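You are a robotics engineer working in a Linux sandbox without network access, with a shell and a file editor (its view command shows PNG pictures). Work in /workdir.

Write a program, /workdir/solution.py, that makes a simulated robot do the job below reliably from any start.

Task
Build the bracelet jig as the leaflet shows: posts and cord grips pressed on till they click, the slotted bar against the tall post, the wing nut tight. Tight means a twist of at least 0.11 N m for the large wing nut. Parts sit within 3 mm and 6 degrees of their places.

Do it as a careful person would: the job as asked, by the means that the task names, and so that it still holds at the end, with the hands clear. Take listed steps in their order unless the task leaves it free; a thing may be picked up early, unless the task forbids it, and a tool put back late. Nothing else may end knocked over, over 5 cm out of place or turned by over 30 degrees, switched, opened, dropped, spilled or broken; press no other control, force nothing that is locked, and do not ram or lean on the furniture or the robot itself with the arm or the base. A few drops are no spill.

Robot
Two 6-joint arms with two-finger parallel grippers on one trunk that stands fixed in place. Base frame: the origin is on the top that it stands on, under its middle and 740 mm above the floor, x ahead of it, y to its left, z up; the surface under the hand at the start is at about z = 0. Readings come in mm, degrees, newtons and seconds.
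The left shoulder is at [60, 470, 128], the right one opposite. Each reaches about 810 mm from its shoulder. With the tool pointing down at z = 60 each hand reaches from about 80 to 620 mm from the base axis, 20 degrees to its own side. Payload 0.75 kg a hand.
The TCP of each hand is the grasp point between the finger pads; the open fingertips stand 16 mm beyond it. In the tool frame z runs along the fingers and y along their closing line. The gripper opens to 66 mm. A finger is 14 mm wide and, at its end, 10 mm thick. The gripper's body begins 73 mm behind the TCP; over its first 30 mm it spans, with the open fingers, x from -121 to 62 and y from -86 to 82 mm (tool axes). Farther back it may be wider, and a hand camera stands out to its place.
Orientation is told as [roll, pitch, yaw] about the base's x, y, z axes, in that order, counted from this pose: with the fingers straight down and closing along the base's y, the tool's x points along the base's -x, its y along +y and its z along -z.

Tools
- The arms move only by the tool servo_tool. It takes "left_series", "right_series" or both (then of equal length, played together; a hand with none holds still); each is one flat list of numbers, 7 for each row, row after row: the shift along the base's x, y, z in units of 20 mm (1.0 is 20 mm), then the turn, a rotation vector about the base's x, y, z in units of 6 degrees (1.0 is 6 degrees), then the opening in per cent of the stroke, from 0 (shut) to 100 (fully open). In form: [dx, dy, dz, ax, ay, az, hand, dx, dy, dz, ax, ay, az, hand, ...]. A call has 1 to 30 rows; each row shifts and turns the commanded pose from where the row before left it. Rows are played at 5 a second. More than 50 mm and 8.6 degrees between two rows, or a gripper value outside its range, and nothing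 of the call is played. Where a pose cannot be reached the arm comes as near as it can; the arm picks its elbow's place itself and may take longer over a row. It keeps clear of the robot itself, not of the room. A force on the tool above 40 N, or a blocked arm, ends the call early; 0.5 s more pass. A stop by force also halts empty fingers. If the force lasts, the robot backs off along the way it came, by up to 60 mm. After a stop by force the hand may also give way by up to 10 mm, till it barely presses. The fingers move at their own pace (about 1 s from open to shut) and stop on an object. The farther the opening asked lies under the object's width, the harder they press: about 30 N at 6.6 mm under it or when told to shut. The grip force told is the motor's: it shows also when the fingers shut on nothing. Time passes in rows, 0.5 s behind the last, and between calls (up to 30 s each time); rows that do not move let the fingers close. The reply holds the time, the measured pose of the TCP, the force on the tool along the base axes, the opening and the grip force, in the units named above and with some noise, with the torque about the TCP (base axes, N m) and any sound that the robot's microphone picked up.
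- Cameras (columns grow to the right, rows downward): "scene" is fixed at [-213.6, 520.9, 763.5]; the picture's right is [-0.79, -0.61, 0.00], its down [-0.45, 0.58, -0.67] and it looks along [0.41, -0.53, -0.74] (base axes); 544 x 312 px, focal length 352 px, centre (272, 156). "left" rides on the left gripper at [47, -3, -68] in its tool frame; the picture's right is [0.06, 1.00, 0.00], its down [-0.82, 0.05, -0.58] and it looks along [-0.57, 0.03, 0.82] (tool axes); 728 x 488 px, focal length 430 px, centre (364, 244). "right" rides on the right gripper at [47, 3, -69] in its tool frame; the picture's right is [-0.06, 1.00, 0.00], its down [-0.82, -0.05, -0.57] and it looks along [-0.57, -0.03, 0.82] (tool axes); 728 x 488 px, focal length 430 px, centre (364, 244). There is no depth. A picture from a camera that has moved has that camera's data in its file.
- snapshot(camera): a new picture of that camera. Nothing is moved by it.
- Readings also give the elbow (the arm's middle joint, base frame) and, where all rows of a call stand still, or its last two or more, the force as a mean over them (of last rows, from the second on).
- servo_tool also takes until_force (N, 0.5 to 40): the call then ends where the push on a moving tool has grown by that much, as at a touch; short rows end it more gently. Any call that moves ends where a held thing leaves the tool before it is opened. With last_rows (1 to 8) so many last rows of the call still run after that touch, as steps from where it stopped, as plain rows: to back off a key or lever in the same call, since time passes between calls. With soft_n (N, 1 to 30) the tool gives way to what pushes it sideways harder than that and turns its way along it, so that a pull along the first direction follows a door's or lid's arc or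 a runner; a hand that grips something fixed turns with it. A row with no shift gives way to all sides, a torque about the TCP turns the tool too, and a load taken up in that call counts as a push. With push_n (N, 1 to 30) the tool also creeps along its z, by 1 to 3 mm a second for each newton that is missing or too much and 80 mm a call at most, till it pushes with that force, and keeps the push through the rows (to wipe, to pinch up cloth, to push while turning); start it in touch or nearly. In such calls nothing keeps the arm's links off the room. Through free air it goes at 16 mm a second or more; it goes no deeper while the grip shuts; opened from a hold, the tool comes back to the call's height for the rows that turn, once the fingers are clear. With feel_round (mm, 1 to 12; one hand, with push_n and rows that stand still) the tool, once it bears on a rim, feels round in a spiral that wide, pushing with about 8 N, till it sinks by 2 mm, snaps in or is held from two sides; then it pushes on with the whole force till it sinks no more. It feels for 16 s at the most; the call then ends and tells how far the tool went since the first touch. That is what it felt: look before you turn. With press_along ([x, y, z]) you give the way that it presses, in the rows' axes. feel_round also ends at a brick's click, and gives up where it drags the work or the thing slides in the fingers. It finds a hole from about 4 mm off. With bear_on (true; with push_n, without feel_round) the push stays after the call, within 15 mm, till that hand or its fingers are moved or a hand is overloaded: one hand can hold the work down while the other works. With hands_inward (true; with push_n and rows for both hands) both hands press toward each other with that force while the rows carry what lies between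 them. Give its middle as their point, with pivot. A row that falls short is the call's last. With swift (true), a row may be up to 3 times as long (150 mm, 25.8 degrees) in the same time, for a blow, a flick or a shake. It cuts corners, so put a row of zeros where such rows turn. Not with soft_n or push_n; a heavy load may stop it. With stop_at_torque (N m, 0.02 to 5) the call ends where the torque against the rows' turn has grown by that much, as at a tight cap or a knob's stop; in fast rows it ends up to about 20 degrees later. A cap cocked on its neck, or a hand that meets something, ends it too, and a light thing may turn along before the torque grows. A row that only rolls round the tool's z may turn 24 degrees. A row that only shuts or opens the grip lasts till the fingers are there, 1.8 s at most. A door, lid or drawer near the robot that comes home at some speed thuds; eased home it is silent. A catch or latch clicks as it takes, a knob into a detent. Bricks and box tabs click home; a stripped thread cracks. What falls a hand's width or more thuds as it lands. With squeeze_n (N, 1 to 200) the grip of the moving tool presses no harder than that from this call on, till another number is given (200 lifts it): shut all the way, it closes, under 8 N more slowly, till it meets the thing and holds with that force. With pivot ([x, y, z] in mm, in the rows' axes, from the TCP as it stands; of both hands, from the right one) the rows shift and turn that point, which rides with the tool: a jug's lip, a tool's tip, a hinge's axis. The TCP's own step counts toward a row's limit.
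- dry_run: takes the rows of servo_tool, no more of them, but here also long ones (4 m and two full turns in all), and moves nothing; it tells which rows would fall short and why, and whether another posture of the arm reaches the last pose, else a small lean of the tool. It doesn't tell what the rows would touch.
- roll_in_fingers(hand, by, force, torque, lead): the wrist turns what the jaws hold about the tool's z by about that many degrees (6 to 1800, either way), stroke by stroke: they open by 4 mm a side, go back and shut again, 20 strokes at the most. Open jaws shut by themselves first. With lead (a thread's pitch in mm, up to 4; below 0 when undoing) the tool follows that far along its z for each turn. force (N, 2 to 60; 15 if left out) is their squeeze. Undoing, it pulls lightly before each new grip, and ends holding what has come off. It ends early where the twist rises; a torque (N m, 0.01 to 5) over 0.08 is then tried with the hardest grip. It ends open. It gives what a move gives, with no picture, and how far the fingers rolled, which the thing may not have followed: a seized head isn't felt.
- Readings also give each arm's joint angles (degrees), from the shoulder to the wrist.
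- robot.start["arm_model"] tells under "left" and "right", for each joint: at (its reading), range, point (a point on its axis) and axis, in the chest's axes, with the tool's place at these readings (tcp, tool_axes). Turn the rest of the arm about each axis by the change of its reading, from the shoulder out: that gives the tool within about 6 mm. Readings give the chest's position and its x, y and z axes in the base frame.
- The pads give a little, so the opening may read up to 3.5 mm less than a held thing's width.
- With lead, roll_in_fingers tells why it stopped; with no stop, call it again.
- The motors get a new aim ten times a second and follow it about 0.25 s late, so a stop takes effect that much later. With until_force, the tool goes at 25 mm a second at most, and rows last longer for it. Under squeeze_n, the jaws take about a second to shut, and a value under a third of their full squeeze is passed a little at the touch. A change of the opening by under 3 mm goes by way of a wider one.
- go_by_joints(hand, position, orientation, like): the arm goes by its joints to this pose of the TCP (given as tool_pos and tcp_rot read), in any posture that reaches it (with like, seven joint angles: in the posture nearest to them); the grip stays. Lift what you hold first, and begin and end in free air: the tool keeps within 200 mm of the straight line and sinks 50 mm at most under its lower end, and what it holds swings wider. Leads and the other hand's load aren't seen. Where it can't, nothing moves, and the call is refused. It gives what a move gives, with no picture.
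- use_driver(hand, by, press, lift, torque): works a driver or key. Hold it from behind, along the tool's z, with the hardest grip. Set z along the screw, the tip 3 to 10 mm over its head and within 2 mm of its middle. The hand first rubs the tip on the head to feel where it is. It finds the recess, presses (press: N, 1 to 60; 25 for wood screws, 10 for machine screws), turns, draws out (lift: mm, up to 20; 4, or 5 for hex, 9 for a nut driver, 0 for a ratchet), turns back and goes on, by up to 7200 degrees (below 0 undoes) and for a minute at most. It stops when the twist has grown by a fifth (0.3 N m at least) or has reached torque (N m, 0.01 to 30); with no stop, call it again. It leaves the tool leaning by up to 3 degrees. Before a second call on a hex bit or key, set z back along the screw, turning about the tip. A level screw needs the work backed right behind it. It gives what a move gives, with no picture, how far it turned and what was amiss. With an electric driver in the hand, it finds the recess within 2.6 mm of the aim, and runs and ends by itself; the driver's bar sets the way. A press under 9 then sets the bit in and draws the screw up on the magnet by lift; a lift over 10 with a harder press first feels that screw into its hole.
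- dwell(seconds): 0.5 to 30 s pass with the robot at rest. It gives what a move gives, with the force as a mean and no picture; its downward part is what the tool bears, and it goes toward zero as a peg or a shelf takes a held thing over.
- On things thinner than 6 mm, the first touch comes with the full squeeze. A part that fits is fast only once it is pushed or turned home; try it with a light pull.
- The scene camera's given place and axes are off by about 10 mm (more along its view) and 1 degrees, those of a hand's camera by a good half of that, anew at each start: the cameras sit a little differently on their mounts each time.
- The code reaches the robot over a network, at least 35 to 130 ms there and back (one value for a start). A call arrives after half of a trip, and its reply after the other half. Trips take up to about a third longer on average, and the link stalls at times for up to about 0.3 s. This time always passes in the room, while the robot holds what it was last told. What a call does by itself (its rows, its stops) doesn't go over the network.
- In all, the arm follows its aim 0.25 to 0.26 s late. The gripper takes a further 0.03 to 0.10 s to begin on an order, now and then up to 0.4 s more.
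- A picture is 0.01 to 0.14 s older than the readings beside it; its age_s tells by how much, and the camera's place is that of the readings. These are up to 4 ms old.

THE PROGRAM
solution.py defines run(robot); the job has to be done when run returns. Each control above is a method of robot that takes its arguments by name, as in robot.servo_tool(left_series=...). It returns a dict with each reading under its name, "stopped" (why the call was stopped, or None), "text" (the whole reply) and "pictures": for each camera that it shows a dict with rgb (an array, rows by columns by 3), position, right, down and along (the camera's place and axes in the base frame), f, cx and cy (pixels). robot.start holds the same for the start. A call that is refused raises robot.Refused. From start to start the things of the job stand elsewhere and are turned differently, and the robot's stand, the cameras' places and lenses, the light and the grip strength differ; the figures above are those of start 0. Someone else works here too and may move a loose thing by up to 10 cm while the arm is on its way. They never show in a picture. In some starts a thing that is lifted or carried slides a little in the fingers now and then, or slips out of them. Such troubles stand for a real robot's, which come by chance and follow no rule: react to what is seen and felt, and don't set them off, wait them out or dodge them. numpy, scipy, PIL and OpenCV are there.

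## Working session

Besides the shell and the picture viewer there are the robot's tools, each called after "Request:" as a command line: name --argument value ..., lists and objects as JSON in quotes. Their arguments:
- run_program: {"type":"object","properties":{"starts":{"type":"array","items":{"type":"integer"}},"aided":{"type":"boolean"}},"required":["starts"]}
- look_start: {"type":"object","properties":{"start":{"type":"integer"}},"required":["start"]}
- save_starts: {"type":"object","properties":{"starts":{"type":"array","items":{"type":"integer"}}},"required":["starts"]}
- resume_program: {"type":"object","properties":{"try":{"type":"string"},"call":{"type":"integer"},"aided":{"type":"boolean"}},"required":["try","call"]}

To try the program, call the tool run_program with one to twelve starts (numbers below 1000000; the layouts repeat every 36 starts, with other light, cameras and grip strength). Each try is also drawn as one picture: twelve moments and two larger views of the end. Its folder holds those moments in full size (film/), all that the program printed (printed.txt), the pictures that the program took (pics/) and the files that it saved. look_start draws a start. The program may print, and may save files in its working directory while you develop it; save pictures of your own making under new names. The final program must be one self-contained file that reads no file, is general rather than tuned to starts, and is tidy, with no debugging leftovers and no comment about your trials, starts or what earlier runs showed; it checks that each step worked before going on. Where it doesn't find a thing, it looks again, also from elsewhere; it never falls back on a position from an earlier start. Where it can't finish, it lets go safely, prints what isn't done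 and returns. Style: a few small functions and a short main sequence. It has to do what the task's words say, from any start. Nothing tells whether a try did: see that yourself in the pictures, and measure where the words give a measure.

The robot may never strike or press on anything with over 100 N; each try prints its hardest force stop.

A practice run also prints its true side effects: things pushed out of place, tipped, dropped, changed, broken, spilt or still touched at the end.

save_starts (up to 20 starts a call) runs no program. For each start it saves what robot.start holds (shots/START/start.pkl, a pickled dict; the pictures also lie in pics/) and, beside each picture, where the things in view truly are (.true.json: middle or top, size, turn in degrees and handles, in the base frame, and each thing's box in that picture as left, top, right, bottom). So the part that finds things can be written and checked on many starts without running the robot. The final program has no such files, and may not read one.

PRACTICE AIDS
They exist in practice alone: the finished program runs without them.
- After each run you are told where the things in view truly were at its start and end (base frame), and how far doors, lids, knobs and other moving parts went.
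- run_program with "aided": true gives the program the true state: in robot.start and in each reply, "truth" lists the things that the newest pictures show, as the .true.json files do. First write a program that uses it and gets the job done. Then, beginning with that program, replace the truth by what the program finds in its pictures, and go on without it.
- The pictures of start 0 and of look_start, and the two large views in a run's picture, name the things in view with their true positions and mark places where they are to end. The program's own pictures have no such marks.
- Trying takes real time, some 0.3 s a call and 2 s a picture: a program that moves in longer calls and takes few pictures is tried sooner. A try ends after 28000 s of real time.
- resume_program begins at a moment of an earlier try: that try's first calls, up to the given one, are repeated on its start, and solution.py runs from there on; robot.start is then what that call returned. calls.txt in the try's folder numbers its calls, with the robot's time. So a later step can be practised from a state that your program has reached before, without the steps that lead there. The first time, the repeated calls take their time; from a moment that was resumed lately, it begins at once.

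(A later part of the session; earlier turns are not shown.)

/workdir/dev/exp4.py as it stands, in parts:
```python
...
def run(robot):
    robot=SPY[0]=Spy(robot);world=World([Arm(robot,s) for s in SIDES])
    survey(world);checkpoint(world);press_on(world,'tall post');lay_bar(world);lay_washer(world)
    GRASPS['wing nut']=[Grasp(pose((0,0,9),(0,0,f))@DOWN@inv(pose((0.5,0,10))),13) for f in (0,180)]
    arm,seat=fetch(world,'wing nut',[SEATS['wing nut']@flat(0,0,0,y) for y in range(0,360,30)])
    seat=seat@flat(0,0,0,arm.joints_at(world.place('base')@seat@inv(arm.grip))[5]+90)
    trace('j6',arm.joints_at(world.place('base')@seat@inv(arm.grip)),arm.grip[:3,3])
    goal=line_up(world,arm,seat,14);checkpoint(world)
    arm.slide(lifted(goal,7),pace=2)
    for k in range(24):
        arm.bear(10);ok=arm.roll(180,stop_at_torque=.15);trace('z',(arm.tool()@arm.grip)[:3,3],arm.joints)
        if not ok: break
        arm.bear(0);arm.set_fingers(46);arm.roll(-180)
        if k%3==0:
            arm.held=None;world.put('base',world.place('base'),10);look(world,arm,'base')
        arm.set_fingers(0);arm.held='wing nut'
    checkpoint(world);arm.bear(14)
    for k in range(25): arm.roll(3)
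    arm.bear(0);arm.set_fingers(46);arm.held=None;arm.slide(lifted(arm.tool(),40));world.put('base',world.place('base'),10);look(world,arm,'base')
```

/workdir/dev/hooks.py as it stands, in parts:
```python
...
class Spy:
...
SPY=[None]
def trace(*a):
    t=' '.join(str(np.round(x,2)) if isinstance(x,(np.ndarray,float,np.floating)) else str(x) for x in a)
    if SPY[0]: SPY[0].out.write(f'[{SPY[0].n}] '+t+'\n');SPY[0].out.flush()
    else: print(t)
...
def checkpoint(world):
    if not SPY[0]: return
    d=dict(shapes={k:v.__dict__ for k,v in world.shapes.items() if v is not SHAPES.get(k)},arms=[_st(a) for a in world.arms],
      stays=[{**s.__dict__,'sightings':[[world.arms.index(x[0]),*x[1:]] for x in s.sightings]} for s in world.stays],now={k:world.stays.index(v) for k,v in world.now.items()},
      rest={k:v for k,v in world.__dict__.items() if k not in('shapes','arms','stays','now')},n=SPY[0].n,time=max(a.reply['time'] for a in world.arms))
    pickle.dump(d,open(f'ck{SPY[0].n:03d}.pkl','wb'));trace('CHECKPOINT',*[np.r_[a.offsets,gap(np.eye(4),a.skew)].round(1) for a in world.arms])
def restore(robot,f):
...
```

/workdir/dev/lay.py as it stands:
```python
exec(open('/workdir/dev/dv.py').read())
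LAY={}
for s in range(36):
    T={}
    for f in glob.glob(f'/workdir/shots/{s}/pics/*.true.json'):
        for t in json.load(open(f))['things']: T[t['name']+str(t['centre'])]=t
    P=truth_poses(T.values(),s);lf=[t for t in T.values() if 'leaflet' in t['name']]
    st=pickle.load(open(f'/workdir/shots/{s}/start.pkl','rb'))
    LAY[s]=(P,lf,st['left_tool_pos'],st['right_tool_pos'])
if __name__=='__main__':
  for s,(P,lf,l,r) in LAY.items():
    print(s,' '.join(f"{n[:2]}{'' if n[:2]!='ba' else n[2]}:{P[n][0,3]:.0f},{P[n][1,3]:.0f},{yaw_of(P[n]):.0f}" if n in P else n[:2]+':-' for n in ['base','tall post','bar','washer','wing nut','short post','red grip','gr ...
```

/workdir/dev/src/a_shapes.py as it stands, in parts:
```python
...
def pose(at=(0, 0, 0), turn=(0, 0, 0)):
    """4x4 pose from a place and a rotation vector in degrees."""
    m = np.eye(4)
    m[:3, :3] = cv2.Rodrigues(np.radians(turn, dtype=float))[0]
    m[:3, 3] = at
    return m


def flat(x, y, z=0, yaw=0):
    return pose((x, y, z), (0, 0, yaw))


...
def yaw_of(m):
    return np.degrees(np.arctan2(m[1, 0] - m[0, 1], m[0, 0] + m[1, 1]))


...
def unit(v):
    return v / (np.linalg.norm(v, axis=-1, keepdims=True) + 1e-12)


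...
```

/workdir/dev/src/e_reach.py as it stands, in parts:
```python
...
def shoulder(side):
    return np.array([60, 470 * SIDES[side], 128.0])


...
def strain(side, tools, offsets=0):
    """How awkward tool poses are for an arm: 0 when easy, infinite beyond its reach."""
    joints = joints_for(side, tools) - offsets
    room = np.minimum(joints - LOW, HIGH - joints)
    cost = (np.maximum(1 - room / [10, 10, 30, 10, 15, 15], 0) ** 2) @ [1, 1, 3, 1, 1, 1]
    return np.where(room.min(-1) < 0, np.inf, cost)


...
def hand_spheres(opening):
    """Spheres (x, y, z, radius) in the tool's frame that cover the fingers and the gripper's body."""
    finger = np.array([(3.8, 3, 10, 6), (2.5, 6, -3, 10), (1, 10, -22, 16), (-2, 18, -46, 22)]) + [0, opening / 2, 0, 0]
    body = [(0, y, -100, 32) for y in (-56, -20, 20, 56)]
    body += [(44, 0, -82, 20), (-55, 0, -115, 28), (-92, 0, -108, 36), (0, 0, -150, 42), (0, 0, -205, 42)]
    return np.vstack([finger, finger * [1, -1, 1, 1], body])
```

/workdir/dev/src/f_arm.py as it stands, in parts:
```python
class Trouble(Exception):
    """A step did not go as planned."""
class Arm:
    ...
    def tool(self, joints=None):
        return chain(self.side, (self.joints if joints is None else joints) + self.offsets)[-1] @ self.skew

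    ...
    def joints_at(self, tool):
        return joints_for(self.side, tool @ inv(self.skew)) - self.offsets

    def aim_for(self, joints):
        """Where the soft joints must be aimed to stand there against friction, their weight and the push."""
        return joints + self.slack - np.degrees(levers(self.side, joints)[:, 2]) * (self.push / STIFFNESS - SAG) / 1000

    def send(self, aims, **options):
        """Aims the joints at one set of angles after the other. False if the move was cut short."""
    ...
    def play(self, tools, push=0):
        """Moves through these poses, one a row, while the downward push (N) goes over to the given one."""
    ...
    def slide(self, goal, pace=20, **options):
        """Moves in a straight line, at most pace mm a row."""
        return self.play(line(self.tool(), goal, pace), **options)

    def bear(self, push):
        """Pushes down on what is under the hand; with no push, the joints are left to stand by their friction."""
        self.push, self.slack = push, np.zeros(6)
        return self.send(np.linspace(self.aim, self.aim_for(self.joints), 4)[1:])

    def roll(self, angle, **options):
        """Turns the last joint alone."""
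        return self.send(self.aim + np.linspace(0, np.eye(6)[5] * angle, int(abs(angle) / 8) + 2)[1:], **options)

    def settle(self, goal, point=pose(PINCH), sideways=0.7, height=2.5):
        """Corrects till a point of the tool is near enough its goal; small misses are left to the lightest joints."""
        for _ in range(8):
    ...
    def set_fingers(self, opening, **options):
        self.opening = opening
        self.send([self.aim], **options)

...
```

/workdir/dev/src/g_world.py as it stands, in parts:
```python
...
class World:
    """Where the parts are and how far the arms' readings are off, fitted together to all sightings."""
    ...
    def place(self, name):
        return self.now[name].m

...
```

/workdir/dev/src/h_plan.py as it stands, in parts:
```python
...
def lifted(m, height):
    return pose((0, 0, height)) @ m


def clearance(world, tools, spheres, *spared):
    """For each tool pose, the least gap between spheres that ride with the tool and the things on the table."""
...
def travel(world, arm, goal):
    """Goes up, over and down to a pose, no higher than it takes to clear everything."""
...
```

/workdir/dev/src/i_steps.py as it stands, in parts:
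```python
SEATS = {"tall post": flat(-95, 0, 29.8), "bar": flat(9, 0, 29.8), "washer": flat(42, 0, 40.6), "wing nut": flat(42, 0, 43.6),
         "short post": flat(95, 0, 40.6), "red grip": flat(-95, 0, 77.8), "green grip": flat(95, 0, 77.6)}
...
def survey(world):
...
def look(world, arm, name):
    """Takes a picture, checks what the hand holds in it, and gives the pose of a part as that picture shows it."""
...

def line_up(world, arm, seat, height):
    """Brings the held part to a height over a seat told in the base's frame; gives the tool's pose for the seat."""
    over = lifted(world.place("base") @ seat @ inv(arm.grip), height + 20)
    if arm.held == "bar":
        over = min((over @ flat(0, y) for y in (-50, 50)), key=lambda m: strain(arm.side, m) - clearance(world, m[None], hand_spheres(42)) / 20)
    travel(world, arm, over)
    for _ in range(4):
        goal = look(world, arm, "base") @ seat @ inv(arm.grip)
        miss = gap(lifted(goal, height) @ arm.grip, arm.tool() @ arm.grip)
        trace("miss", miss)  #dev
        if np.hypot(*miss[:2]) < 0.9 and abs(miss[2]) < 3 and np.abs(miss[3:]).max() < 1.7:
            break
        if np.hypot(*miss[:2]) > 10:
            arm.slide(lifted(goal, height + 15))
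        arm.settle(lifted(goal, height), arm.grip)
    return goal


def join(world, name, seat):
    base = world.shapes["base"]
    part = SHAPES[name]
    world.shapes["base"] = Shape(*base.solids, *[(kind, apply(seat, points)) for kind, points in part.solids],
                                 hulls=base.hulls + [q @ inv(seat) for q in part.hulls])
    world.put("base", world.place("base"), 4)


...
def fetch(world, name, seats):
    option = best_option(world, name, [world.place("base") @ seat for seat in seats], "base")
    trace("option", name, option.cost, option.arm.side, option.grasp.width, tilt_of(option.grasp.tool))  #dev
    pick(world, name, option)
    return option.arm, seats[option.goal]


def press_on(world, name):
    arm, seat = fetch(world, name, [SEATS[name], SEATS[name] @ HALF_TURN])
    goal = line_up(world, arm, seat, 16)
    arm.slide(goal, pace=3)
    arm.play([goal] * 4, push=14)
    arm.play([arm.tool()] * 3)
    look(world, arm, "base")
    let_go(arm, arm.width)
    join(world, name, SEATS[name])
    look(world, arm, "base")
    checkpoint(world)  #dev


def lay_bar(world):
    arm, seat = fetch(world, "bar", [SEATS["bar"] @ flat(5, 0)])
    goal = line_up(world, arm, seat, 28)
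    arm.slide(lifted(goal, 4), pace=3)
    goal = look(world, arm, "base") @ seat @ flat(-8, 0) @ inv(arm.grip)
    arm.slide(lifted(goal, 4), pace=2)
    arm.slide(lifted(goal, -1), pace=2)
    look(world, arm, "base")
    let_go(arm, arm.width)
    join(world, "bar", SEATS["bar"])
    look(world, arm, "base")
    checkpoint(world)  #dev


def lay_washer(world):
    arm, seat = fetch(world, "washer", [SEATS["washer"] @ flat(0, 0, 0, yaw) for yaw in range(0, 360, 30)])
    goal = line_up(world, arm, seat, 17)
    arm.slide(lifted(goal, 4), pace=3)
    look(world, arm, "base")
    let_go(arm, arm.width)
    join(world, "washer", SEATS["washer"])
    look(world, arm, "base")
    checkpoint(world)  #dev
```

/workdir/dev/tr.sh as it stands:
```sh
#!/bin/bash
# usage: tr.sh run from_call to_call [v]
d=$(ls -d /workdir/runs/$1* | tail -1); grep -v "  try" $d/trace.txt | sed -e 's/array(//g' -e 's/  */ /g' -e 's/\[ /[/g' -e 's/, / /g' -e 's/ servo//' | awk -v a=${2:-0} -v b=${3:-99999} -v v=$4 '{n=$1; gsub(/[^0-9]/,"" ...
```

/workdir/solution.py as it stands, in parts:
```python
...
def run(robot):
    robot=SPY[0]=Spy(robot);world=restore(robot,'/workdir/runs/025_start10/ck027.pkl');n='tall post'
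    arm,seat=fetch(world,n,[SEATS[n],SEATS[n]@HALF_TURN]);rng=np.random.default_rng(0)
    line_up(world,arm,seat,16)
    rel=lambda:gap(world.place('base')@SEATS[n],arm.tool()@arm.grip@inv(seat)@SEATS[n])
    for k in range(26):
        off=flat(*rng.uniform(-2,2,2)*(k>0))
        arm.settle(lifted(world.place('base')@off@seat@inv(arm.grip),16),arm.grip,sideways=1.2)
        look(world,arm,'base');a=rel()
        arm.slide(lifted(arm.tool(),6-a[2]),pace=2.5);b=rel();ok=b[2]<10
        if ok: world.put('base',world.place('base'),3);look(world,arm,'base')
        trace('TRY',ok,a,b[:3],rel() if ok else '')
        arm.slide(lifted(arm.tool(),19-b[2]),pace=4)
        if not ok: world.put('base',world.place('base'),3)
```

View /workdir/start0/pics/000_scene.png

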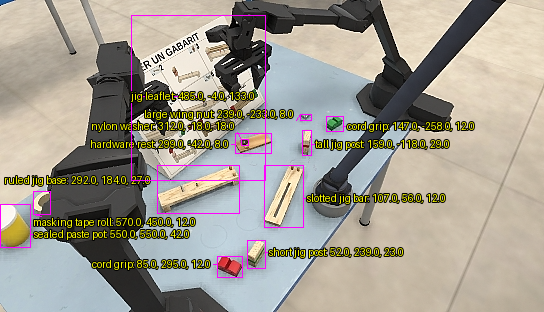

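```bash
cd /workdir/dev; python3 lay.py; cat dv.py
```

```text
0 bas:292,184,65 ta:159,-118,26 bar:107,56,-73 wa:312,-18,-117 wi:239,-233,41 sh:52,239,9 re:85,295,104 gr:147,-258,167 L ([485.0, -4.0], -89.0)
1 bas:192,-50,-173 ta:-46,-93,121 bar:194,113,-167 wa:166,-162,-97 wi:- sh:123,16,62 re:27,194,159 gr:57,-330,-98 L ([472.0, 94.0], -93.0)
2 bas:90,-50,-90 ta:8,-115,-56 bar:266,61,29 wa:217,-85,-63 wi:164,-249,100 sh:26,179,-161 re:180,337,137 gr:16,-228,64 L ([498.0, -74.0], -93.0)
3 bas:90,-50,-90 ta:130,-306,-72 bar:155,41,86 wa:229,-113,-95 wi:270,-249,118 sh:24,185,24 re:122,225,108 gr:33,-275,-165 L ([436.0, -173.0], -95.0)
4 bas:171,-144,89 ta:65,-156,138 bar:233,119,99 wa:255,-197,-108 wi:309,-37,3 sh:87,41,-152 re:145,173,56 gr:97,-310,62 L ([491.0, -45.0], -93.0)
5 bas:209,85,-101 ta:170,-200,4 bar:170,-104,170 wa:- wi:355,-234,92 sh:80,41,-65 re:23,258,103 gr:66,-279,-44 L ([480.0, -172.0], -90.0)
6 bas:90,-50,-90 ta:9,-224,-16 bar:222,144,-100 wa:- wi:- sh:23,123,-154 re:54,250,-87 gr:157,-189,64 L ([445.0, -82.0], -91.0)
7 bas:210,-50,90 ta:288,-22,-110 bar:121,-54,-110 wa:86,119,62 wi:68,269,-178 sh:194,-245,-63 re:101,-311,13 gr:187,157,-54 L []
8 bas:90,50,-90 ta:131,-111,1 bar:233,33,-88 wa:215,-163,-91 wi:309,-182,129 sh:84,268,-106 re:209,176,0 gr:24,-305,-2 L ([427.0, 112.0], -97.0)
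9 bas:139,65,-93 ta:39,-81,73 bar:253,131,115 wa:217,-102,-114 wi:- sh:65,127,-32 re:197,301,135 gr:172,-309,29 L ([506.0, -125.0], -90.0)
10 bas:243,-13,-1 ta:117,-225,122 bar:204,145,-88 wa:225,-134,-68 wi:308,-196,71 sh:40,188,82 re:103,266,-48 gr:207,-305,116 L ([502.0, 138.0], -96.0)
11 bas:125,-110,-93 ta:197,-206,-18 bar:216,-32,79 wa:300,-183,-109 wi:- sh:223,139,142 re:- gr:223,-427,-151 L ([497.0, -91.0], -98.0)
12 bas:90,50,-90 ta:145,-72,-18 bar:227,126,76 wa:- wi:372,-111,106 sh:34,107,154 re:116,333,-163 gr:144,-240,122 L ([445.0, 146.0], -100.0)
13 bas:90,-50,-90 ta:106,-241,66 bar:227,57,94 wa:- wi:- sh:18,142,-62 re:286,266,-22 gr:190,-352,110 L ([515.0, -8.0], -93.0)
14 bas:123,109,-83 ta:308,-64,-69 bar:287,137,-41 wa:230,-103,-90 wi:240,10,178 sh:34,115,-38 re:135,294,-124 gr:169,-251,58 L []
15 bas:90,50,-90 ta:100,-112,30 bar:262,103,-81 wa:189,-69,-55 wi:189,-176,20 sh:0,118,91 re:91,321,150 gr:123,-245,-45 L ([449.0, -57.0], -85.0)
16 bas:47,-192,102 ta:90,1,-117 bar:283,153,68 wa:- wi:- sh:128,199,54 re:108,264,-36 gr:171,-302,80 L []
17 bas:90,-50,-90 ta:7,-163,-74 bar:296,-28,-108 wa:93,-219,-72 wi:180,-180,18 sh:72,109,-157 re:208,164,-39 gr:254,-224,86 L ([498.0, -151.0], -92.0)
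18 bas:90,50,-90 ta:59,-94,-93 bar:204,149,-80 wa:180,-23,-87 wi:334,-185,-137 sh:9,177,143 re:158,341,14 gr:95,-264,-78 L ([424.0, 119.0], -89.0)
19 bas:116,-48,104 ta:76,-266,155 bar:273,-30,24 wa:275,-215,-94 wi:166,-206,9 sh:- re:122,332,104 gr:177,-264,74 L ([505.0, -78.0], -95.0)
20 bas:90,50,-90 ta:54,-123,96 bar:241,102,-135 wa:155,-118,-111 wi:338,-197,7 sh:83,316,57 re:252,278,-3 gr:49,-223,89 L ([499.0, 59.0], -93.0)
21 bas:90,50,-90 ta:137,-142,53 bar:213,77,106 wa:242,-120,-90 wi:159,-70,-85 sh:0,102,-29 re:43,279,-2 gr:265,-249,-76 L ([448.0, 55.0], -103.0)
22 bas:125,-99,-79 ta:113,-280,-81 bar:261,30,-55 wa:- wi:- sh:172,168,38 re:62,190,155 gr:200,-389,71 L ([482.0, 30.0], -83.0)
23 bas:172,-98,96 ta:190,247,-145 bar:116,108,-169 wa:- wi:75,202,45 sh:278,-53,113 re:160,-275,-136 gr:212,346,59 L []
24 bas:129,-51,-93 ta:115,-205,-128 bar:265,124,77 wa:227,-64,-56 wi:260,-227,175 sh:189,136,-36 re:136,279,-11 gr:295,-313,77 L ([502.0, -92.0], -91.0)
25 bas:90,-50,-90 ta:14,-115,-49 bar:272,12,25 wa:263,-97,-125 wi:231,-210,-77 sh:37,114,-150 re:208,269,140 gr:56,-240,-54 L ([506.0, -61.0], -90.0)
26 bas:90,50,-90 ta:30,-130,75 bar:236,118,-126 wa:235,-39,-104 wi:280,-148,169 sh:70,242,-29 re:224,256,51 gr:172,-290,-9 L ([470.0, 104.0], -90.0)
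27 bas:135,-73,-90 ta:44,-143,121 bar:236,136,97 wa:- wi:- sh:-16,217,-84 re:118,210,170 gr:213,-379,-122 L ([450.0, 100.0], -87.0)
28 bas:90,0,-90 ta:-1,-142,-90 bar:245,44,-152 wa:- wi:290,-222,162 sh:48,147,-10 re:119,275,-150 gr:25,-226,30 L ([498.0, 73.0], -83.0)
29 bas:90,-50,-90 ta:53,-252,129 bar:232,2,157 wa:282,-185,-113 wi:309,-229,86 sh:127,104,14 re:199,273,62 gr:118,-291,-14 L ([491.0, -135.0], -81.0)
30 bas:90,-50,-90 ta:123,-195,-18 bar:230,-41,87 wa:187,-262,-58 wi:309,-203,156 sh:113,88,89 re:143,275,-133 gr:2,-332,-139 L ([475.0, 39.0], -88.0)
31 bas:129,-40,-99 ta:26,-200,-131 bar:285,77,-81 wa:244,-243,-62 wi:40,-113,123 sh:77,161,96 re:168,275,-65 gr:76,-341,150 L ([504.0, 72.0], -94.0)
32 bas:90,50,-90 ta:52,-178,-151 bar:225,45,15 wa:258,-117,-68 wi:160,-228,85 sh:38,217,90 re:154,314,63 gr:190,-357,16 L ([470.0, 149.0], -82.0)
33 bas:102,-76,87 ta:36,-181,178 bar:225,99,-84 wa:237,-119,-93 wi:- sh:-13,186,143 re:63,126,117 gr:173,-289,-114 L ([415.0, -122.0], -79.0)
34 bas:90,50,-90 ta:63,-150,132 bar:240,7,-22 wa:- wi:- sh:2,208,-104 re:163,296,40 gr:115,-268,-99 L ([480.0, 137.0], -95.0)
35 bas:98,74,-87 ta:70,-104,-82 bar:217,237,-101 wa:- wi:259,-188,-60 sh:5,164,-125 re:16,259,-170 gr:34,-269,-69 L ([455.0, 11.0], -91.0)
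import pickle,json,glob,os,sys,time
os.environ['OMP_NUM_THREADS']='1';os.environ['OPENBLAS_NUM_THREADS']='1'
for f in sorted(glob.glob('/workdir/dev/src/*.py'))+['/workdir/dev/hooks.py']: exec(compile(open(f).read(),f,'exec'))
cv2.setNumThreads(1)
from PIL import Image
def loadpic(path):
    d=json.load(open(path.replace('.png','.json')));d['rgb']=np.array(Image.open(path).convert('RGB'));return d
def sheet(ims,out='/workdir/dev/m.png',W=1600):
    x=y=h=0;pos=[]
    for i in ims:
        if x+i.shape[1]>W and x: x=0;y+=h;h=0
        pos.append((x,y));x+=i.shape[1]+2;h=max(h,i.shape[0]+2)
    im=Image.new('RGB',(W,y+h))
    for i,p in zip(ims,pos): im.paste(Image.fromarray(np.ascontiguousarray(i)),p)
    im.save(out)
NAMES={'ruled jig base':'base','slotted jig bar':'bar','nylon washer':'washer','tall jig post':'tall post','large wing nut':'wing nut','short jig post':'short post','hardware rest':'rest','jig leaflet':'leaflet'}
def truth_poses(things,start=0):
    out={}
    for t in things:
        n=NAMES.get(t['name'])
        if t['name']=='cord grip': n='red grip' if (t['centre'][1]>0)!=(start%36 in(7,23)) else 'green grip'
        if n: out[n]=flat(t['centre'][0],t['centre'][1],t['foot_top_z'][0],t['yaw'])
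    return out
```

```bash
cd /workdir; python3 - <<'E'
import re
s=open('dev/src/i_steps.py').read()
a=s.index('def line_up'); b=s.index('def join')
s=s[:a]+'''def line_up(world, arm, seat, height, drift=np.zeros(3)):
    """Brings the held part to a height over a seat told in the base's frame; gives the tool's pose for the seat."""
    for _ in range(4):
        goal = look(world, arm, "base") @ seat @ inv(arm.grip)
        hover = pose(-drift) @ lifted(goal, height)
        miss = gap(hover @ arm.grip, arm.tool() @ arm.grip)
        trace("miss", miss)  #dev
        if np.hypot(*miss[:2]) < 0.9 and abs(miss[2]) < 3 and np.abs(miss[3:]).max() < 1.7:
            break
        if np.hypot(*miss[:2]) > 10:
            arm.slide(lifted(hover, 15))
        arm.settle(hover, arm.grip)
    return goal


def carry_over(world, arm, seat, height):
    over = lifted(world.place("base") @ seat @ inv(arm.grip), height)
    if arm.held == "bar":
        over = min((over @ flat(0, y) for y in (-50, 50)), key=lambda m: strain(arm.side, m) - clearance(world, m[None], hand_spheres(42)) / 20)
    travel(world, arm, over)


def enter(world, arm, seat, entry):
    """Lowers the held part onto its pegs, whose tops stand this high over the seat, till it has sunk below them."""
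    carry_over(world, arm, seat, entry + 24)
    drift = 0.6 * unit((arm.tool()[:3, 3] - shoulder(arm.side)) * [1, 1, 0])
    for _ in range(7):
        goal = line_up(world, arm, seat, entry + 4, drift)
        before = ((arm.tool() - goal) @ arm.grip)[:3, 3]
        arm.slide(lifted(arm.tool(), entry - 6 - before[2]), pace=2.5)
        after = ((arm.tool() - goal) @ arm.grip)[:3, 3]
        trace("enter", before, after)  #dev
        if after[2] < entry - 2:
            return goal
        drift = (drift + np.clip(after - before, -2, 2) * [1, 1, 0]) / 2
        arm.slide(lifted(arm.tool(), 9), pace=4)
        world.put("base", world.place("base"), 3)
    raise Trouble(f"the {arm.held} did not go onto its seat")


'''+s[b:]
s=s.replace("    goal = line_up(world, arm, seat, 16)\n    arm.slide(goal, pace=3)\n    arm.play([goal] * 4, push=14)\n    arm.play([arm.tool()] * 3)\n","    goal = enter(world, arm, seat, 12)\n    arm.slide(lifted(arm.tool(), (goal - arm.tool())[2, 3]), pace=3)\n    arm.bear(14)\n    arm.bear(0)\n")
s=s.replace("    goal = line_up(world, arm, seat, 28)","    carry_over(world, arm, seat, 48)\n    goal = line_up(world, arm, seat, 28)")
s=s.replace("    goal = line_up(world, arm, seat, 17)","    carry_over(world, arm, seat, 37)\n    goal = line_up(world, arm, seat, 17)")
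open('dev/src/i_steps.py','w').write(s)
s=open('dev/exp4.py').read()
s=s.replace("world=World([Arm(robot,s) for s in SIDES])\n    survey(world);checkpoint(world);","world=restore(robot,'/workdir/runs/025_start10/ck027.pkl')\n    ")
s=s.replace("    goal=line_up(world,arm,seat,14)","    carry_over(world,arm,seat,34);goal=line_up(world,arm,seat,14)")
open('solution.py','w').write(s)
E
cat solution.py | head -8
```

```text
import glob
for f in sorted(glob.glob('/workdir/dev/src/*.py'))+['/workdir/dev/hooks.py']: exec(compile(open(f).read(),f,'exec'))
def run(robot):
    robot=SPY[0]=Spy(robot);world=restore(robot,'/workdir/runs/025_start10/ck027.pkl')
    press_on(world,'tall post');lay_bar(world);lay_washer(world)
    GRASPS['wing nut']=[Grasp(pose((0,0,9),(0,0,f))@DOWN@inv(pose((0.5,0,10))),13) for f in (0,180)]
    arm,seat=fetch(world,'wing nut',[SEATS['wing nut']@flat(0,0,0,y) for y in range(0,360,30)])
    seat=seat@flat(0,0,0,arm.joints_at(world.place('base')@seat@inv(arm.grip))[5]+90)
```

Request:
resume_program --try "025_start10" --call 27 --aided true

```text
start 10: the program crashed; ended at 397 s after 152 calls; force stops 0; side effects: none; picture: runs/027_start10/film.png
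truly, at the start (base frame, mm): ruled jig base middle [243.0, -13.0, 27.0], turned -1.0 degrees; slotted jig bar middle [204.0, 145.0, 12.0], turned -88.0 degrees; nylon washer middle [225.0, -134.0, 18.0], turned -68.0 degrees; tall jig post middle [117.0, -225.0, 29.0], turned 122.0 degrees; large wing nut middle [308.0, -196.0, 8.0], turned 71.0 degrees; short jig post middle [40.0, 188.0, 23.0], turned 82.0 degrees; cord grip middle [103.0, 266.0, 12.0], turned -48.0 degrees; cord grip middle [207.0, -305.0, 12.0], turned 116.0 degrees; jig leaflet middle [502.0, 138.0, 133.0], turned -96.0 degrees; hardware rest middle [235.0, -159.0, 8.0], turned -68.0 degrees; masking tape roll middle [570.0, 450.0, 12.0], turned -90.0 degrees
truly, at the end (base frame, mm): ruled jig base middle [252.0, -67.0, 27.0], turned -28.0 degrees; slotted jig bar middle [261.0, -72.0, 42.0], turned -28.0 degrees; nylon washer middle [289.0, -87.0, 43.0], turned -149.0 degrees; tall jig post middle [168.0, -23.0, 59.0], turned -28.0 degrees; large wing nut middle [289.0, -87.0, 55.0], turned 128.0 degrees; short jig post middle [40.0, 188.0, 23.0], turned 82.0 degrees; cord grip middle [103.0, 266.0, 12.0], turned -48.0 degrees; cord grip middle [207.0, -305.0, 12.0], turned 116.0 degrees; hardware rest middle [232.0, -161.0, 8.0], turned -72.0 degrees; jig leaflet middle [502.0, 138.0, 133.0], turned -96.0 degrees; sealed paste pot middle [550.0, 550.0, 42.0], turned -90.0 degrees; masking tape roll middle [570.0, 450.0, 12.0], turned -90.0 degrees
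Traceback (most recent call last):
  File "solution.py", line 17, in run
    arm.held=None;world.put('base',world.place('base'),10);look(world,arm,'base')
                                                           ~~~~^^^^^^^^^^^^^^^^^^
  File "/workdir/dev/src/i_steps.py", line 42, in look
    raise Trouble(f"the {name} is not where it was")
<run_path>.Trouble: the base is not where it was
```

```bash
cd /workdir/dev; ./tr.sh 027 27 100 | grep -E "enter|heard|grip|stop|short|CHECK"; ./tr.sh 027 100 160 v | cut -c1-200
```

```text
[40] grip None 17.0 [0.56 0.14 -1.65 0.29 0.18 0.6 ]
[50] enter [0.37 -0.41 17.24] [-0.16 0.65 7.06]
 #51 r n3 d[0. 0. -7.1] -> [141.7 -6.9 91.2] [0.7 -2.1 95.7] F[0.4 0.1 8.1] Tz0.04 w17.0 heard: snap
[57] CHECKPOINT [-0.5 0.4 -0.7 0.4 0.1 4.5 -0.1 -0.1 -0. 0.1 -0.3 0.2] [-0.2 0.6 -0.2 -1.3 1.3 6.5 -0.1 0. -0.2 -0.2 -0.5 0.3]
[65] grip None 40.8 [-0.67 -0.2 0.05 0.1 0.32 -0.36]
[81] CHECKPOINT [-0.4 0.3 -0.4 0.4 -0. 4.6 -0.1 -0.1 -0. 0.1 -0.4 0.2] [-0.2 0.5 -0.1 -1.3 1.2 6.4 -0.1 0.1 -0.1 -0.2 -0.5 0.3]
[89] grip None 20.7 [-0.37 -0.31 1.8 0.25 0.16 -0.02]
[99] CHECKPOINT [-0.5 0.3 -0.5 0.4 0. 4.6 -0.1 -0.1 0. 0.1 -0.4 0.2] [-0.2 0.4 0. -1.2 1. 6.4 -0. 0.1 -0. -0.2 -0.6 0.3]
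 #100 r n30 d[31.8 -120.7 -13.2] -> [308.2 -126.9 103.6] [1.5 1.2 -27.2] F[7.5 8.9 -0.5] Tz0.02 w28.7 
 #101 r n15 d[-2.7 -62.5 -12.3] -> [304.2 -189.5 93.0] [0.2 2.4 -101.6] F[6.5 8.1 -0.1] Tz-0.01 w28.7 
[102] look wing nut ([0.83 1. ]) [-0.32 -1.87 -0.13 -0.06 0.06 -0.75]))
[102] truth largewingn:[308,-196,8]y71t0z[0,16]
[102] left [-0.05 -0.15 -0.11 -0.17 0.12 -0.02]
 #103 r n3 d[0.5 -3.2 -53.9] -> [306.5 -192.3 46.9] [0.0 2.7 -102.5] F[0.0 1.2 5.2] Tz0.04 w28.7 
[104] look wing nut ([0.73 1. ]) [0.22 0.02 -0.23 0.05 0.  0.18]))
[104] truth largewingn:[308,-196,8]y71t0z[0,16]
[104] left [0.03 -0. -0.21 0.04 -0.01 0.06]
 #105 r n2 d[-1.5 0.5 -25.5] -> [305.7 -192.6 22.2] [-0.2 2.4 -103.1] F[0.5 0.5 3.8] Tz0.0 w28.7 
 #106 r n1 d[0. 0. 0.] -> [305.4 -193.4 20.0] [-0.4 2.1 -103.1] F[-2.0 -2.7 1.2] Tz0.02 w11.7 
[106] grip None 11.7 [-1.18 0.01 1.48 0.11 -0.29 0.43]
 #107 r n2 d[2.4 2.5 34.8] -> [303.1 -192.3 45.2] [-0.6 2.1 -102.8] F[0.5 -0.2 -5.9] Tz0.0 w11.7 
[107] j6 [64.41 33.23 -17.37 0.96 72.47 -89.85] [1.77 -0. 17.51]
[107] travel right [280.29 -15.97 95.02] 18
 #108 r n30 d[-3.5 111. 36.7] -> [304.4 -82.6 88.2] [1.7 -0.4 49.1] F[-5.9 -9.5 -1.5] Tz-0.02 w11.7 
 #109 r n21 d[-25. 70.2 10.6] -> [281.0 -12.5 96.7] [-1.2 -1.5 154.1] F[-3.2 -7.6 -0.9] Tz0.0 w11.7 
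[110] held wing nut 0.87 [-1.01 -0.05 -2.43 -0.11 0.85 0.05]
[110] look base ([0.88 0.42]) [0.67 -0.22 -0.84 -0.21 -0.62 -0.12]))
[110] truth ruledjigba:[241,-14,27]y-1t0z[0,54] largewingn:[286,-17,83]y-32t0z[75,91]
[110] left [0.48 -0.05 -0.62 -0.05 -0.53 -0.11]
[110] miss [3.76 -0.5 15.95 -0.56 1.52 0.05]
 #111 r n1 d[-3.6 1.4 -18.8] -> [276.3 -8.0 82.7] [-2.0 -0.1 154.2] F[-0.4 1.9 3.4] Tz0.01 w11.7 
 #112 r n1 d[1.8 -3.7 -0.1] -> [276.3 -11.1 79.6] [-1.3 0.1 154.0] F[-0.5 -2.1 -0.2] Tz0.0 w11.7 
 #113 r n1 d[1.6 2.2 0.1] -> [276.5 -11.6 79.5] [-1.2 0.2 154.0] F[-2.6 -4.1 0.6] Tz-0.01 w11.7 
 #114 r n1 d[0.9 1.7 0.1] -> [277.2 -10.0 79.5] [-1.7 0.2 153.8] F[-2.2 -2.2 0.6] Tz0.05 w11.7 
[115] held wing nut 0.86 [-0.01 -0.04 -0.25 -0.38 -0.08 -0.35]
[115] look base ([0.83 0.35]) [0.38 0.1  -0.01 0.11 -0.5  -0.15]))
[115] truth ruledjigba:[241,-14,27]y-1t0z[0,54] largewingn:[283,-14,66]y-32t2z[57,74]
[115] left [0.29 0.09 -0.07 0.09 -0.43 -0.11]
[115] miss [-0.19 -0.13 -1.51 -0.28 -0.18 -0.48]
[115] CHECKPOINT [-0.5 0.3 -0.5 0.4 0. 4.6 -0.1 -0.1 0. 0.1 -0.4 0.2] [-0.2 0.3 0.1 -1.2 1.1 6.4 0. -0. -0.1 -0.2 -0.7 0.3]
 #116 r n3 d[-0.1 0.2 -5.4] -> [279.3 -7.9 78.4] [-2.5 0.1 154.3] F[-0.2 0.8 3.5] Tz-0.03 w11.7 
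 #117 r n3 d[-1.3 -2.8 -8.6] -> [279.1 -8.2 75.2] [-2.0 0.1 154.5] F[-5.1 -8.5 7.9] Tz0.02 w11.7 
 #118 r n23 d[-0. 0. 0.] {'stop_at_torque': 0.15} -> [280.5 -9.9 73.2] [1.8 -0.2 -25.4] F[-1.2 -2.1 6.8] Tz0.1 w11.7 
[118] z [283.95 -16.07 49.62] [64.47 32.9 -18.52 -0.2 73.82 89.92]
 #119 r n3 d[2.9 1.5 10.2] -> [280.7 -10.2 72.0] [1.6 -0.2 -25.4] F[0.7 0.0 0.0] Tz-0.04 w11.5 
 #120 r n1 d[0. 0. 0.] -> [280.4 -9.4 72.1] [1.8 -0.1 -25.1] F[0.5 0.6 -0.2] Tz0.01 w45.2 
 #121 r n23 d[0. 0. 0.] -> [280.8 -9.9 72.0] [-1.6 0.1 154.7] F[2.8 6.0 1.7] Tz-0.02 w45.2 
[122] look base ([0.76 0.57]) [0.64 2.39 -1.1  0.21 0.33 -0.22]))
[122] truth ruledjigba:[242,-12,27]y-1t0z[0,54]
[122] left [0.16 -0.01 -0.81 0.17 0.25 -0. ]
 #123 r n1 d[0. 0. 0.] -> [281.0 -10.9 71.6] [-1.5 0.0 154.7] F[0.8 1.4 -0.4] Tz-0.01 w11.4 
 #124 r n3 d[-1.2 -4.6 -17. ] -> [280.9 -10.8 71.3] [-1.5 0.1 154.7] F[-1.9 -3.8 12.1] Tz-0.01 w11.4 
 #125 r n23 d[-0. 0. 0.] {'stop_at_torque': 0.15} -> [277.8 -8.9 70.5] [1.3 0.2 -24.2] F[-1.0 0.1 9.1] Tz0.01 w11.3 
[125] z [280.95 -15.32 47.11] [64.63 33.36 -18.79 0.24 74.14 88.77]
 #126 r n3 d[-1.5 5.6 14.2] -> [277.8 -9.4 70.7] [1.2 0.1 -24.4] F[-4.4 -9.9 0.2] Tz-0.02 w11.3 
 #127 r n1 d[0. 0. 0.] -> [277.3 -9.1 70.7] [1.2 0.3 -23.9] F[-0.4 -1.0 0.2] Tz-0.01 w46.4 
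 #128 r n23 d[0. 0. 0.] -> [277.7 -9.4 70.5] [-1.1 -0.3 155.9] F[0.4 0.0 0.2] Tz-0.03 w46.4 
 #129 r n1 d[0. 0. 0.] -> [278.2 -9.0 72.1] [-1.1 -0.1 156.0] F[-5.5 -11.8 0.1] Tz-0.03 w10.8 
 #130 r n3 d[-1.3 -3.7 -13.7] -> [278.1 -8.8 71.9] [-1.1 -0.1 156.1] F[-1.7 -2.6 11.0] Tz0.03 w10.8 
 #131 r n23 d[0. -0. 0.] {'stop_at_torque': 0.15} -> [280.9 -10.1 71.7] [1.0 0.0 -23.5] F[-3.6 -9.5 12.8] Tz0.06 w10.8 
[131] z [284.05 -16.66 48.34] [64.33 33.56 -19.39 0.04 74.83 87.82]
 #132 r n3 d[4.4 2.4 14.9] -> [281.2 -10.2 72.8] [0.9 0.0 -23.6] F[-1.3 -3.3 0.1] Tz0.0 w10.8 
 #133 r n1 d[0. 0. -0.] -> [281.2 -9.8 72.8] [1.0 0.1 -23.5] F[-1.9 -3.6 0.0] Tz-0.01 w45.8 
 #134 r n23 d[-0. 0. 0.] -> [282.0 -9.8 72.7] [-1.0 -0.1 156.3] F[-2.0 -5.2 -0.7] Tz-0.02 w45.8 
 #135 r n1 d[-0. 0. 0.] -> [282.4 -10.1 72.6] [-0.9 0.0 156.4] F[-1.2 -2.1 -0.5] Tz0.0 w10.6 
 #136 r n3 d[-0.2 -3.5 -14.4] -> [282.3 -10.0 72.4] [-0.9 0.0 156.4] F[-1.7 -3.6 10.7] Tz0.04 w10.6 
 #137 r n23 d[0. 0. 0.] {'stop_at_torque': 0.15} -> [278.7 -8.0 71.5] [0.7 0.4 -22.7] F[-3.4 -5.4 9.9] Tz0.05 w10.6 
[137] z [281.69 -14.6 48.13] [64.5 34.01 -20.13 0.45 75.44 87.09]
 #138 r n3 d[-2.1 5.6 14.2] -> [278.9 -8.1 71.7] [0.7 0.5 -22.8] F[1.4 2.7 1.7] Tz0.02 w10.6 
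 #139 r n1 d[0. -0. 0.] -> [278.9 -8.2 71.8] [0.7 0.5 -22.8] F[-3.7 -5.5 -0.3] Tz-0.06 w46.7 
 #140 r n23 d[0. -0. 0.] -> [280.2 -7.3 73.4] [-0.7 -0.3 156.9] F[-1.1 -2.2 -0.1] Tz-0.03 w46.7 
[141] look base ([0.79 0.58]) [1.97 -0.8  0.19 -0.24 0.64 -0.66]))
[141] truth ruledjigba:[244,-12,27]y-2t0z[0,54]
[141] left [-0.17 -0.06 0.14 -0.19 0.48 0. ]
 #142 r n1 d[0. -0. 0.] -> [280.4 -7.5 73.3] [-0.7 -0.2 157.0] F[-0.6 -2.8 0.3] Tz0.03 w9.8 
 #143 r n3 d[0.1 -3. -13.6] -> [280.3 -7.4 73.0] [-0.4 -0.2 157.1] F[-2.3 -2.8 11.5] Tz-0.02 w9.8 
 #144 r n23 d[0. 0. -0.] {'stop_at_torque': 0.15} -> [283.0 -9.1 72.4] [0.5 0.0 -22.9] F[2.9 5.0 15.4] Tz0.07 w9.7 
[144] z [286.14 -15.71 49.08] [64.17 34.28 -20.79 0.03 76.01 87.06]
 #145 r n3 d[4.2 1.8 14.5] -> [283.0 -9.5 72.8] [0.4 0.0 -23.1] F[-4.8 -9.3 0.4] Tz-0.03 w9.7 
 #146 r n1 d[0. 0. 0.] -> [282.9 -9.9 72.9] [0.2 0.0 -23.1] F[-4.6 -10.4 -1.4] Tz0.0 w46.1 
 #147 r n23 d[-0. -0. 0.] -> [283.5 -8.7 74.6] [-0.4 -0.1 156.7] F[-0.7 -1.2 1.2] Tz-0.01 w46.1 
 #148 r n1 d[0. 0. 0.] -> [284.0 -8.2 74.4] [-0.6 -0.1 156.9] F[3.4 6.8 6.3] Tz0.01 w9.3 
 #149 r n3 d[-0.6 -2.5 -13.4] -> [283.8 -8.1 74.2] [-0.6 -0.1 156.8] F[0.4 1.7 13.2] Tz0.02 w9.2 
 #150 r n23 d[0. -0. 0.] {'stop_at_torque': 0.15} -> [281.3 -5.5 73.6] [0.7 0.2 -22.9] F[0.6 3.3 11.9] Tz0.02 w9.3 
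[150] z [284.45 -11.99 50.24] [64.44 34.62 -21.61 0.24 76.3 87.28]
 #151 r n3 d[-1.1 6.1 14.7] -> [281.4 -5.5 73.8] [0.7 0.2 -23.1] F[-2.7 -5.6 0.9] Tz0.0 w9.3 
 #152 r n1 d[0. 0. 0.] -> [281.5 -5.5 73.8] [0.7 0.2 -23.1] F[-2.7 -5.0 -0.6] Tz-0.02 w46.5 
 #153 r n23 d[0. 0. 0.] -> [282.1 -5.6 75.4] [-0.6 -0.2 156.4] F[-1.6 -4.6 -0.7] Tz0.0 w46.5 
 #154 r n1 d[0. 0. 0.] -> [282.4 -4.7 75.5] [-0.9 -0.3 156.9] F[3.7 6.6 5.4] Tz0.02 w1.5 
 #155 r n3 d[-0.5 -2.6 -13.7] -> [282.3 -4.7 75.3] [-0.9 -0.3 156.8] F[-4.0 -6.6 9.4] Tz-0.01 w1.5 
 #156 r n23 d[0. 0. 0.] {'stop_at_torque': 0.15} -> [284.9 -5.7 74.6] [0.7 0.2 -23.3] F[4.3 6.0 15.0] Tz0.06 w1.7 
[156] z [288.02 -12.21 51.24] [64.07 34.87 -22.25 0.24 76.69 87.31]
 #157 r n3 d[4.1 2.4 14.7] -> [285.0 -5.8 74.8] [0.6 0.2 -23.7] F[-2.0 -5.0 0.4] Tz0.0 w1.7 
 #158 r n1 d[0. 0. 0.] -> [284.6 -5.4 75.1] [0.6 0.3 -23.7] F[3.4 5.6 5.2] Tz0.03 w46.5 
 #159 r n23 d[0. 0. -0.] -> [285.7 -5.0 75.8] [-0.9 -0.3 156.0] F[0.0 0.6 0.4] Tz-0.02 w46.4 
[160] look base ([0.78 0.39]) [-24.34 -17.96 -0.21 1.01 -0.02 -14.61]))
[160] truth ruledjigba:[251,-39,27]y-16t0z[0,54]
[160] left [-0.05 0.26 -0.08 0.78 0.03 -0.11]
```

```bash
cd /workdir; python3 - <<'E'
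s=open('dev/src/f_arm.py').read()
a=s.index('    def bear'); b=s.index('    def roll')
s=s[:a]+'''    def bear(self, push):
        """Changes the push on what is under the hand."""
        before, self.push = self.aim_for(self.joints), push
        return self.send(np.linspace(self.aim, self.aim + self.aim_for(self.joints) - before, 4)[1:])

    def ease(self):
        """Takes the strain off the joints where they stand."""
        self.push, self.slack = 0, np.zeros(6)
        return self.send(np.linspace(self.aim, self.aim_for(self.joints), 4)[1:])

'''+s[b:]
open('dev/src/f_arm.py','w').write(s)
s=open('dev/src/i_steps.py').read()
s=s.replace("    arm.bear(14)\n    arm.bear(0)\n","    arm.bear(14)\n    arm.ease()\n")
open('dev/src/i_steps.py','w').write(s)
E
cat > solution.py <<'E'
import glob
for f in sorted(glob.glob('/workdir/dev/src/*.py'))+['/workdir/dev/hooks.py']: exec(compile(open(f).read(),f,'exec'))
def run(robot):
    robot=SPY[0]=Spy(robot);world=restore(robot,'/workdir/runs/027_start10/ck099.pkl')
    G=pose((0,0,9))@DOWN@inv(pose((0.5,0,10)))
    GRASPS['wing nut']=[Grasp(flat(0,0,0,f)@G,13) for f in (0,180)]
    arm,seat=fetch(world,'wing nut',[SEATS['wing nut']@flat(0,0,0,y) for y in range(0,360,30)])
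    seat=seat@flat(0,0,0,arm.joints_at(world.place('base')@seat@inv(arm.grip))[5]+90)
    carry_over(world,arm,seat,34);goal=line_up(world,arm,seat,14)
    tseat=SEATS['wing nut']@flat(0,0,0,yaw_of(seat@inv(arm.grip)@inv(G)))
    arm.slide(lifted(goal,6),pace=2)
    for k in range(24):
        arm.bear(10);ok=arm.roll(180,stop_at_torque=.15);trace('z',k,(inv(world.place('base')@SEATS['wing nut'])@arm.tool()@inv(G))[:3,3],arm.joints)
        if not ok: break
        arm.bear(0);arm.set_fingers(46);arm.roll(-180)
        arm.held=None;world.put('base',world.place('base'),5);m=look(world,arm,'base')
        goal=lifted(m@tseat@G,max(6.5-.5*k,0));goal=goal@flat(0,0,0,-90-arm.joints_at(goal)[5])
        arm.settle(goal,pose((0,0,10)),sideways=1,height=1.3);trace('m',gap(goal,arm.tool()))
        arm.set_fingers(0)
        if k==10: checkpoint(world)
    checkpoint(world);arm.ease();arm.bear(14)
    for k in range(25): arm.roll(3)
    arm.ease();arm.set_fingers(46);arm.held=None;arm.slide(lifted(arm.tool(),40));world.put('base',world.place('base'),10);look(world,arm,'base')
E
```

```text
(no output)
```

Request:
resume_program --try "027_start10" --call 99 --aided true

```text
start 10: the program crashed; ended at 220 s after 10 calls; force stops 0; side effects: none; picture: runs/028_start10/film.png
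truly, at the start (base frame, mm): ruled jig base middle [243.0, -13.0, 27.0], turned -1.0 degrees; slotted jig bar middle [204.0, 145.0, 12.0], turned -88.0 degrees; nylon washer middle [225.0, -134.0, 18.0], turned -68.0 degrees; tall jig post middle [117.0, -225.0, 29.0], turned 122.0 degrees; large wing nut middle [308.0, -196.0, 8.0], turned 71.0 degrees; short jig post middle [40.0, 188.0, 23.0], turned 82.0 degrees; cord grip middle [103.0, 266.0, 12.0], turned -48.0 degrees; cord grip middle [207.0, -305.0, 12.0], turned 116.0 degrees; jig leaflet middle [502.0, 138.0, 133.0], turned -96.0 degrees; hardware rest middle [235.0, -159.0, 8.0], turned -68.0 degrees; masking tape roll middle [570.0, 450.0, 12.0], turned -90.0 degrees
truly, at the end (base frame, mm): ruled jig base middle [242.0, -15.0, 27.0], turned 0.0 degrees; slotted jig bar middle [253.0, -15.0, 42.0], turned 0.0 degrees; nylon washer middle [283.0, -15.0, 43.0], turned -122.0 degrees; tall jig post middle [147.0, -14.0, 59.0], turned -1.0 degrees; large wing nut middle [289.0, -48.0, 8.0], turned -115.0 degrees; short jig post middle [40.0, 188.0, 23.0], turned 82.0 degrees; cord grip middle [103.0, 266.0, 12.0], turned -48.0 degrees; cord grip middle [207.0, -305.0, 12.0], turned 116.0 degrees; hardware rest middle [232.0, -161.0, 8.0], turned -72.0 degrees; jig leaflet middle [502.0, 138.0, 133.0], turned -96.0 degrees; sealed paste pot middle [550.0, 550.0, 42.0], turned -90.0 degrees; masking tape roll middle [570.0, 450.0, 12.0], turned -90.0 degrees
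Traceback (most recent call last):
  File "solution.py", line 9, in run
    carry_over(world,arm,seat,34);goal=line_up(world,arm,seat,14)
    ~~~~~~~~~~^^^^^^^^^^^^^^^^^^^
  File "/workdir/dev/src/i_steps.py", line 87, in carry_over
    travel(world, arm, over)
    ~~~~~~^^^^^^^^^^^^^^^^^^
  File "/workdir/dev/src/h_plan.py", line 80, in travel
    raise Trouble(f"the {arm.side} arm could not get to {goal[:3, 3].round()}")
<run_path>.Trouble: the right arm could not get to [281. -16.  96.]
```

```bash
cd /workdir/dev; ./tr.sh 028 99 160 v | cut -c1-330; grep -a "#109" ../runs/028*/trace.txt
```

```text
[99] option wing nut 1.86 right 13 180.0
[99] travel right [304.4 -198.03 89. ] 18
 #100 r n30 d[31.8 -120.7 -13.2] -> [308.2 -127.2 103.2] [1.3 1.2 -27.4] F[5.6 9.3 0.3] Tz0.05 w28.6 
 #101 r n15 d[-2.7 -62.5 -12.3] -> [304.4 -189.7 93.3] [0.2 2.4 -101.4] F[7.0 7.3 0.3] Tz0.01 w28.6 
[102] look wing nut ([0.77 1. ]) [-0.2  -1.68 -0.15 -0.04 0.05 -0.82]))
[102] truth largewingn:[308,-196,8]y71t0z[0,16]
[102] left [-0.04 -0.13 -0.12 -0.14 0.11 -0.02]
 #103 r n3 d[0.2 -2.9 -54.2] -> [306.4 -191.8 47.1] [-0.4 2.6 -103.1] F[0.5 1.9 3.3] Tz0.04 w28.6 
[104] look wing nut ([0.75 1. ]) [0.06 -0.04 -0.26 -0.03 0.01 0.03]))
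[104] truth largewingn:[308,-196,8]y71t0z[0,16]
[104] left [-0.03 -0.03 -0.23 -0.04 0.01 0.01]
 #105 r n2 d[-1.3 -0.2 -25.6] -> [305.8 -193.0 21.8] [0.1 2.3 -102.7] F[0.9 0.3 4.2] Tz0.0 w28.6 
 #106 r n1 d[0. -0. 0.] -> [305.9 -193.1 21.3] [0.2 2.3 -102.8] F[1.0 1.5 6.0] Tz-0.03 w11.2 
[106] grip None 11.2 [-0.73 0.57 0.19 -0.46 -0.03 -0.02]
 #107 r n2 d[2.2 2.9 34.7] -> [302.8 -192.3 44.8] [-0.1 2.1 -102.5] F[0.1 -0.3 -6.8] Tz0.05 w11.2 
[107] travel right [280.78 -16.06 96.3 ] 18
 #108 r n30 d[-2.9 111.3 37.8] -> [303.8 -81.6 88.8] [1.7 -0.1 49.3] F[-4.8 -8.3 -0.6] Tz-0.04 w11.2 
 #109 r n21 d[-24.8 69.8 11.1] -> [301.2 -73.3 89.2] [1.7 -0.1 59.7] F[4.4 7.1 2.0] Tz0.03 w0.1 stopped in row 4 (right hand): the held thing left the tool; the commanded pose is now the measured one
   #109 servo r n21 d[-24.8  69.8  11.1]  -> [301.2, -73.3, 89.2] [1.7, -0.1, 59.7] F[4.4, 7.1, 2.0] Tz0.03 w0.1 stopped in row 4 (right hand): the held thing left the tool; the commanded pose is now the measured one
```

Request:
resume_program --try "027_start10" --call 99 --aided true

```text
start 10: the program crashed; ended at 219 s after 12 calls; force stops 0; side effects: none; picture: runs/029_start10/film.png
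truly, at the start (base frame, mm): ruled jig base middle [243.0, -13.0, 27.0], turned -1.0 degrees; slotted jig bar middle [204.0, 145.0, 12.0], turned -88.0 degrees; nylon washer middle [225.0, -134.0, 18.0], turned -68.0 degrees; tall jig post middle [117.0, -225.0, 29.0], turned 122.0 degrees; large wing nut middle [308.0, -196.0, 8.0], turned 71.0 degrees; short jig post middle [40.0, 188.0, 23.0], turned 82.0 degrees; cord grip middle [103.0, 266.0, 12.0], turned -48.0 degrees; cord grip middle [207.0, -305.0, 12.0], turned 116.0 degrees; jig leaflet middle [502.0, 138.0, 133.0], turned -96.0 degrees; hardware rest middle [235.0, -159.0, 8.0], turned -68.0 degrees; masking tape roll middle [570.0, 450.0, 12.0], turned -90.0 degrees
truly, at the end (base frame, mm): ruled jig base middle [242.0, -15.0, 27.0], turned 0.0 degrees; slotted jig bar middle [253.0, -15.0, 42.0], turned 0.0 degrees; tall jig post middle [147.0, -14.0, 59.0], turned -1.0 degrees; large wing nut middle [380.0, -34.0, 9.0], turned 169.0 degrees; short jig post middle [40.0, 188.0, 23.0], turned 82.0 degrees; cord grip middle [103.0, 266.0, 12.0], turned -48.0 degrees; cord grip middle [207.0, -305.0, 12.0], turned 116.0 degrees; hardware rest middle [232.0, -161.0, 8.0], turned -72.0 degrees; jig leaflet middle [502.0, 138.0, 133.0], turned -96.0 degrees; sealed paste pot middle [550.0, 550.0, 42.0], turned -90.0 degrees; masking tape roll middle [570.0, 450.0, 12.0], turned -90.0 degrees
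Traceback (most recent call last):
  File "solution.py", line 9, in run
    carry_over(world,arm,seat,34);goal=line_up(world,arm,seat,14)
    ~~~~~~~~~~^^^^^^^^^^^^^^^^^^^
  File "/workdir/dev/src/i_steps.py", line 87, in carry_over
    travel(world, arm, over)
    ~~~~~~^^^^^^^^^^^^^^^^^^
  File "/workdir/dev/src/h_plan.py", line 80, in travel
    raise Trouble(f"the {arm.side} arm could not get to {goal[:3, 3].round()}")
<run_path>.Trouble: the right arm could not get to [281. -16.  95.]
```

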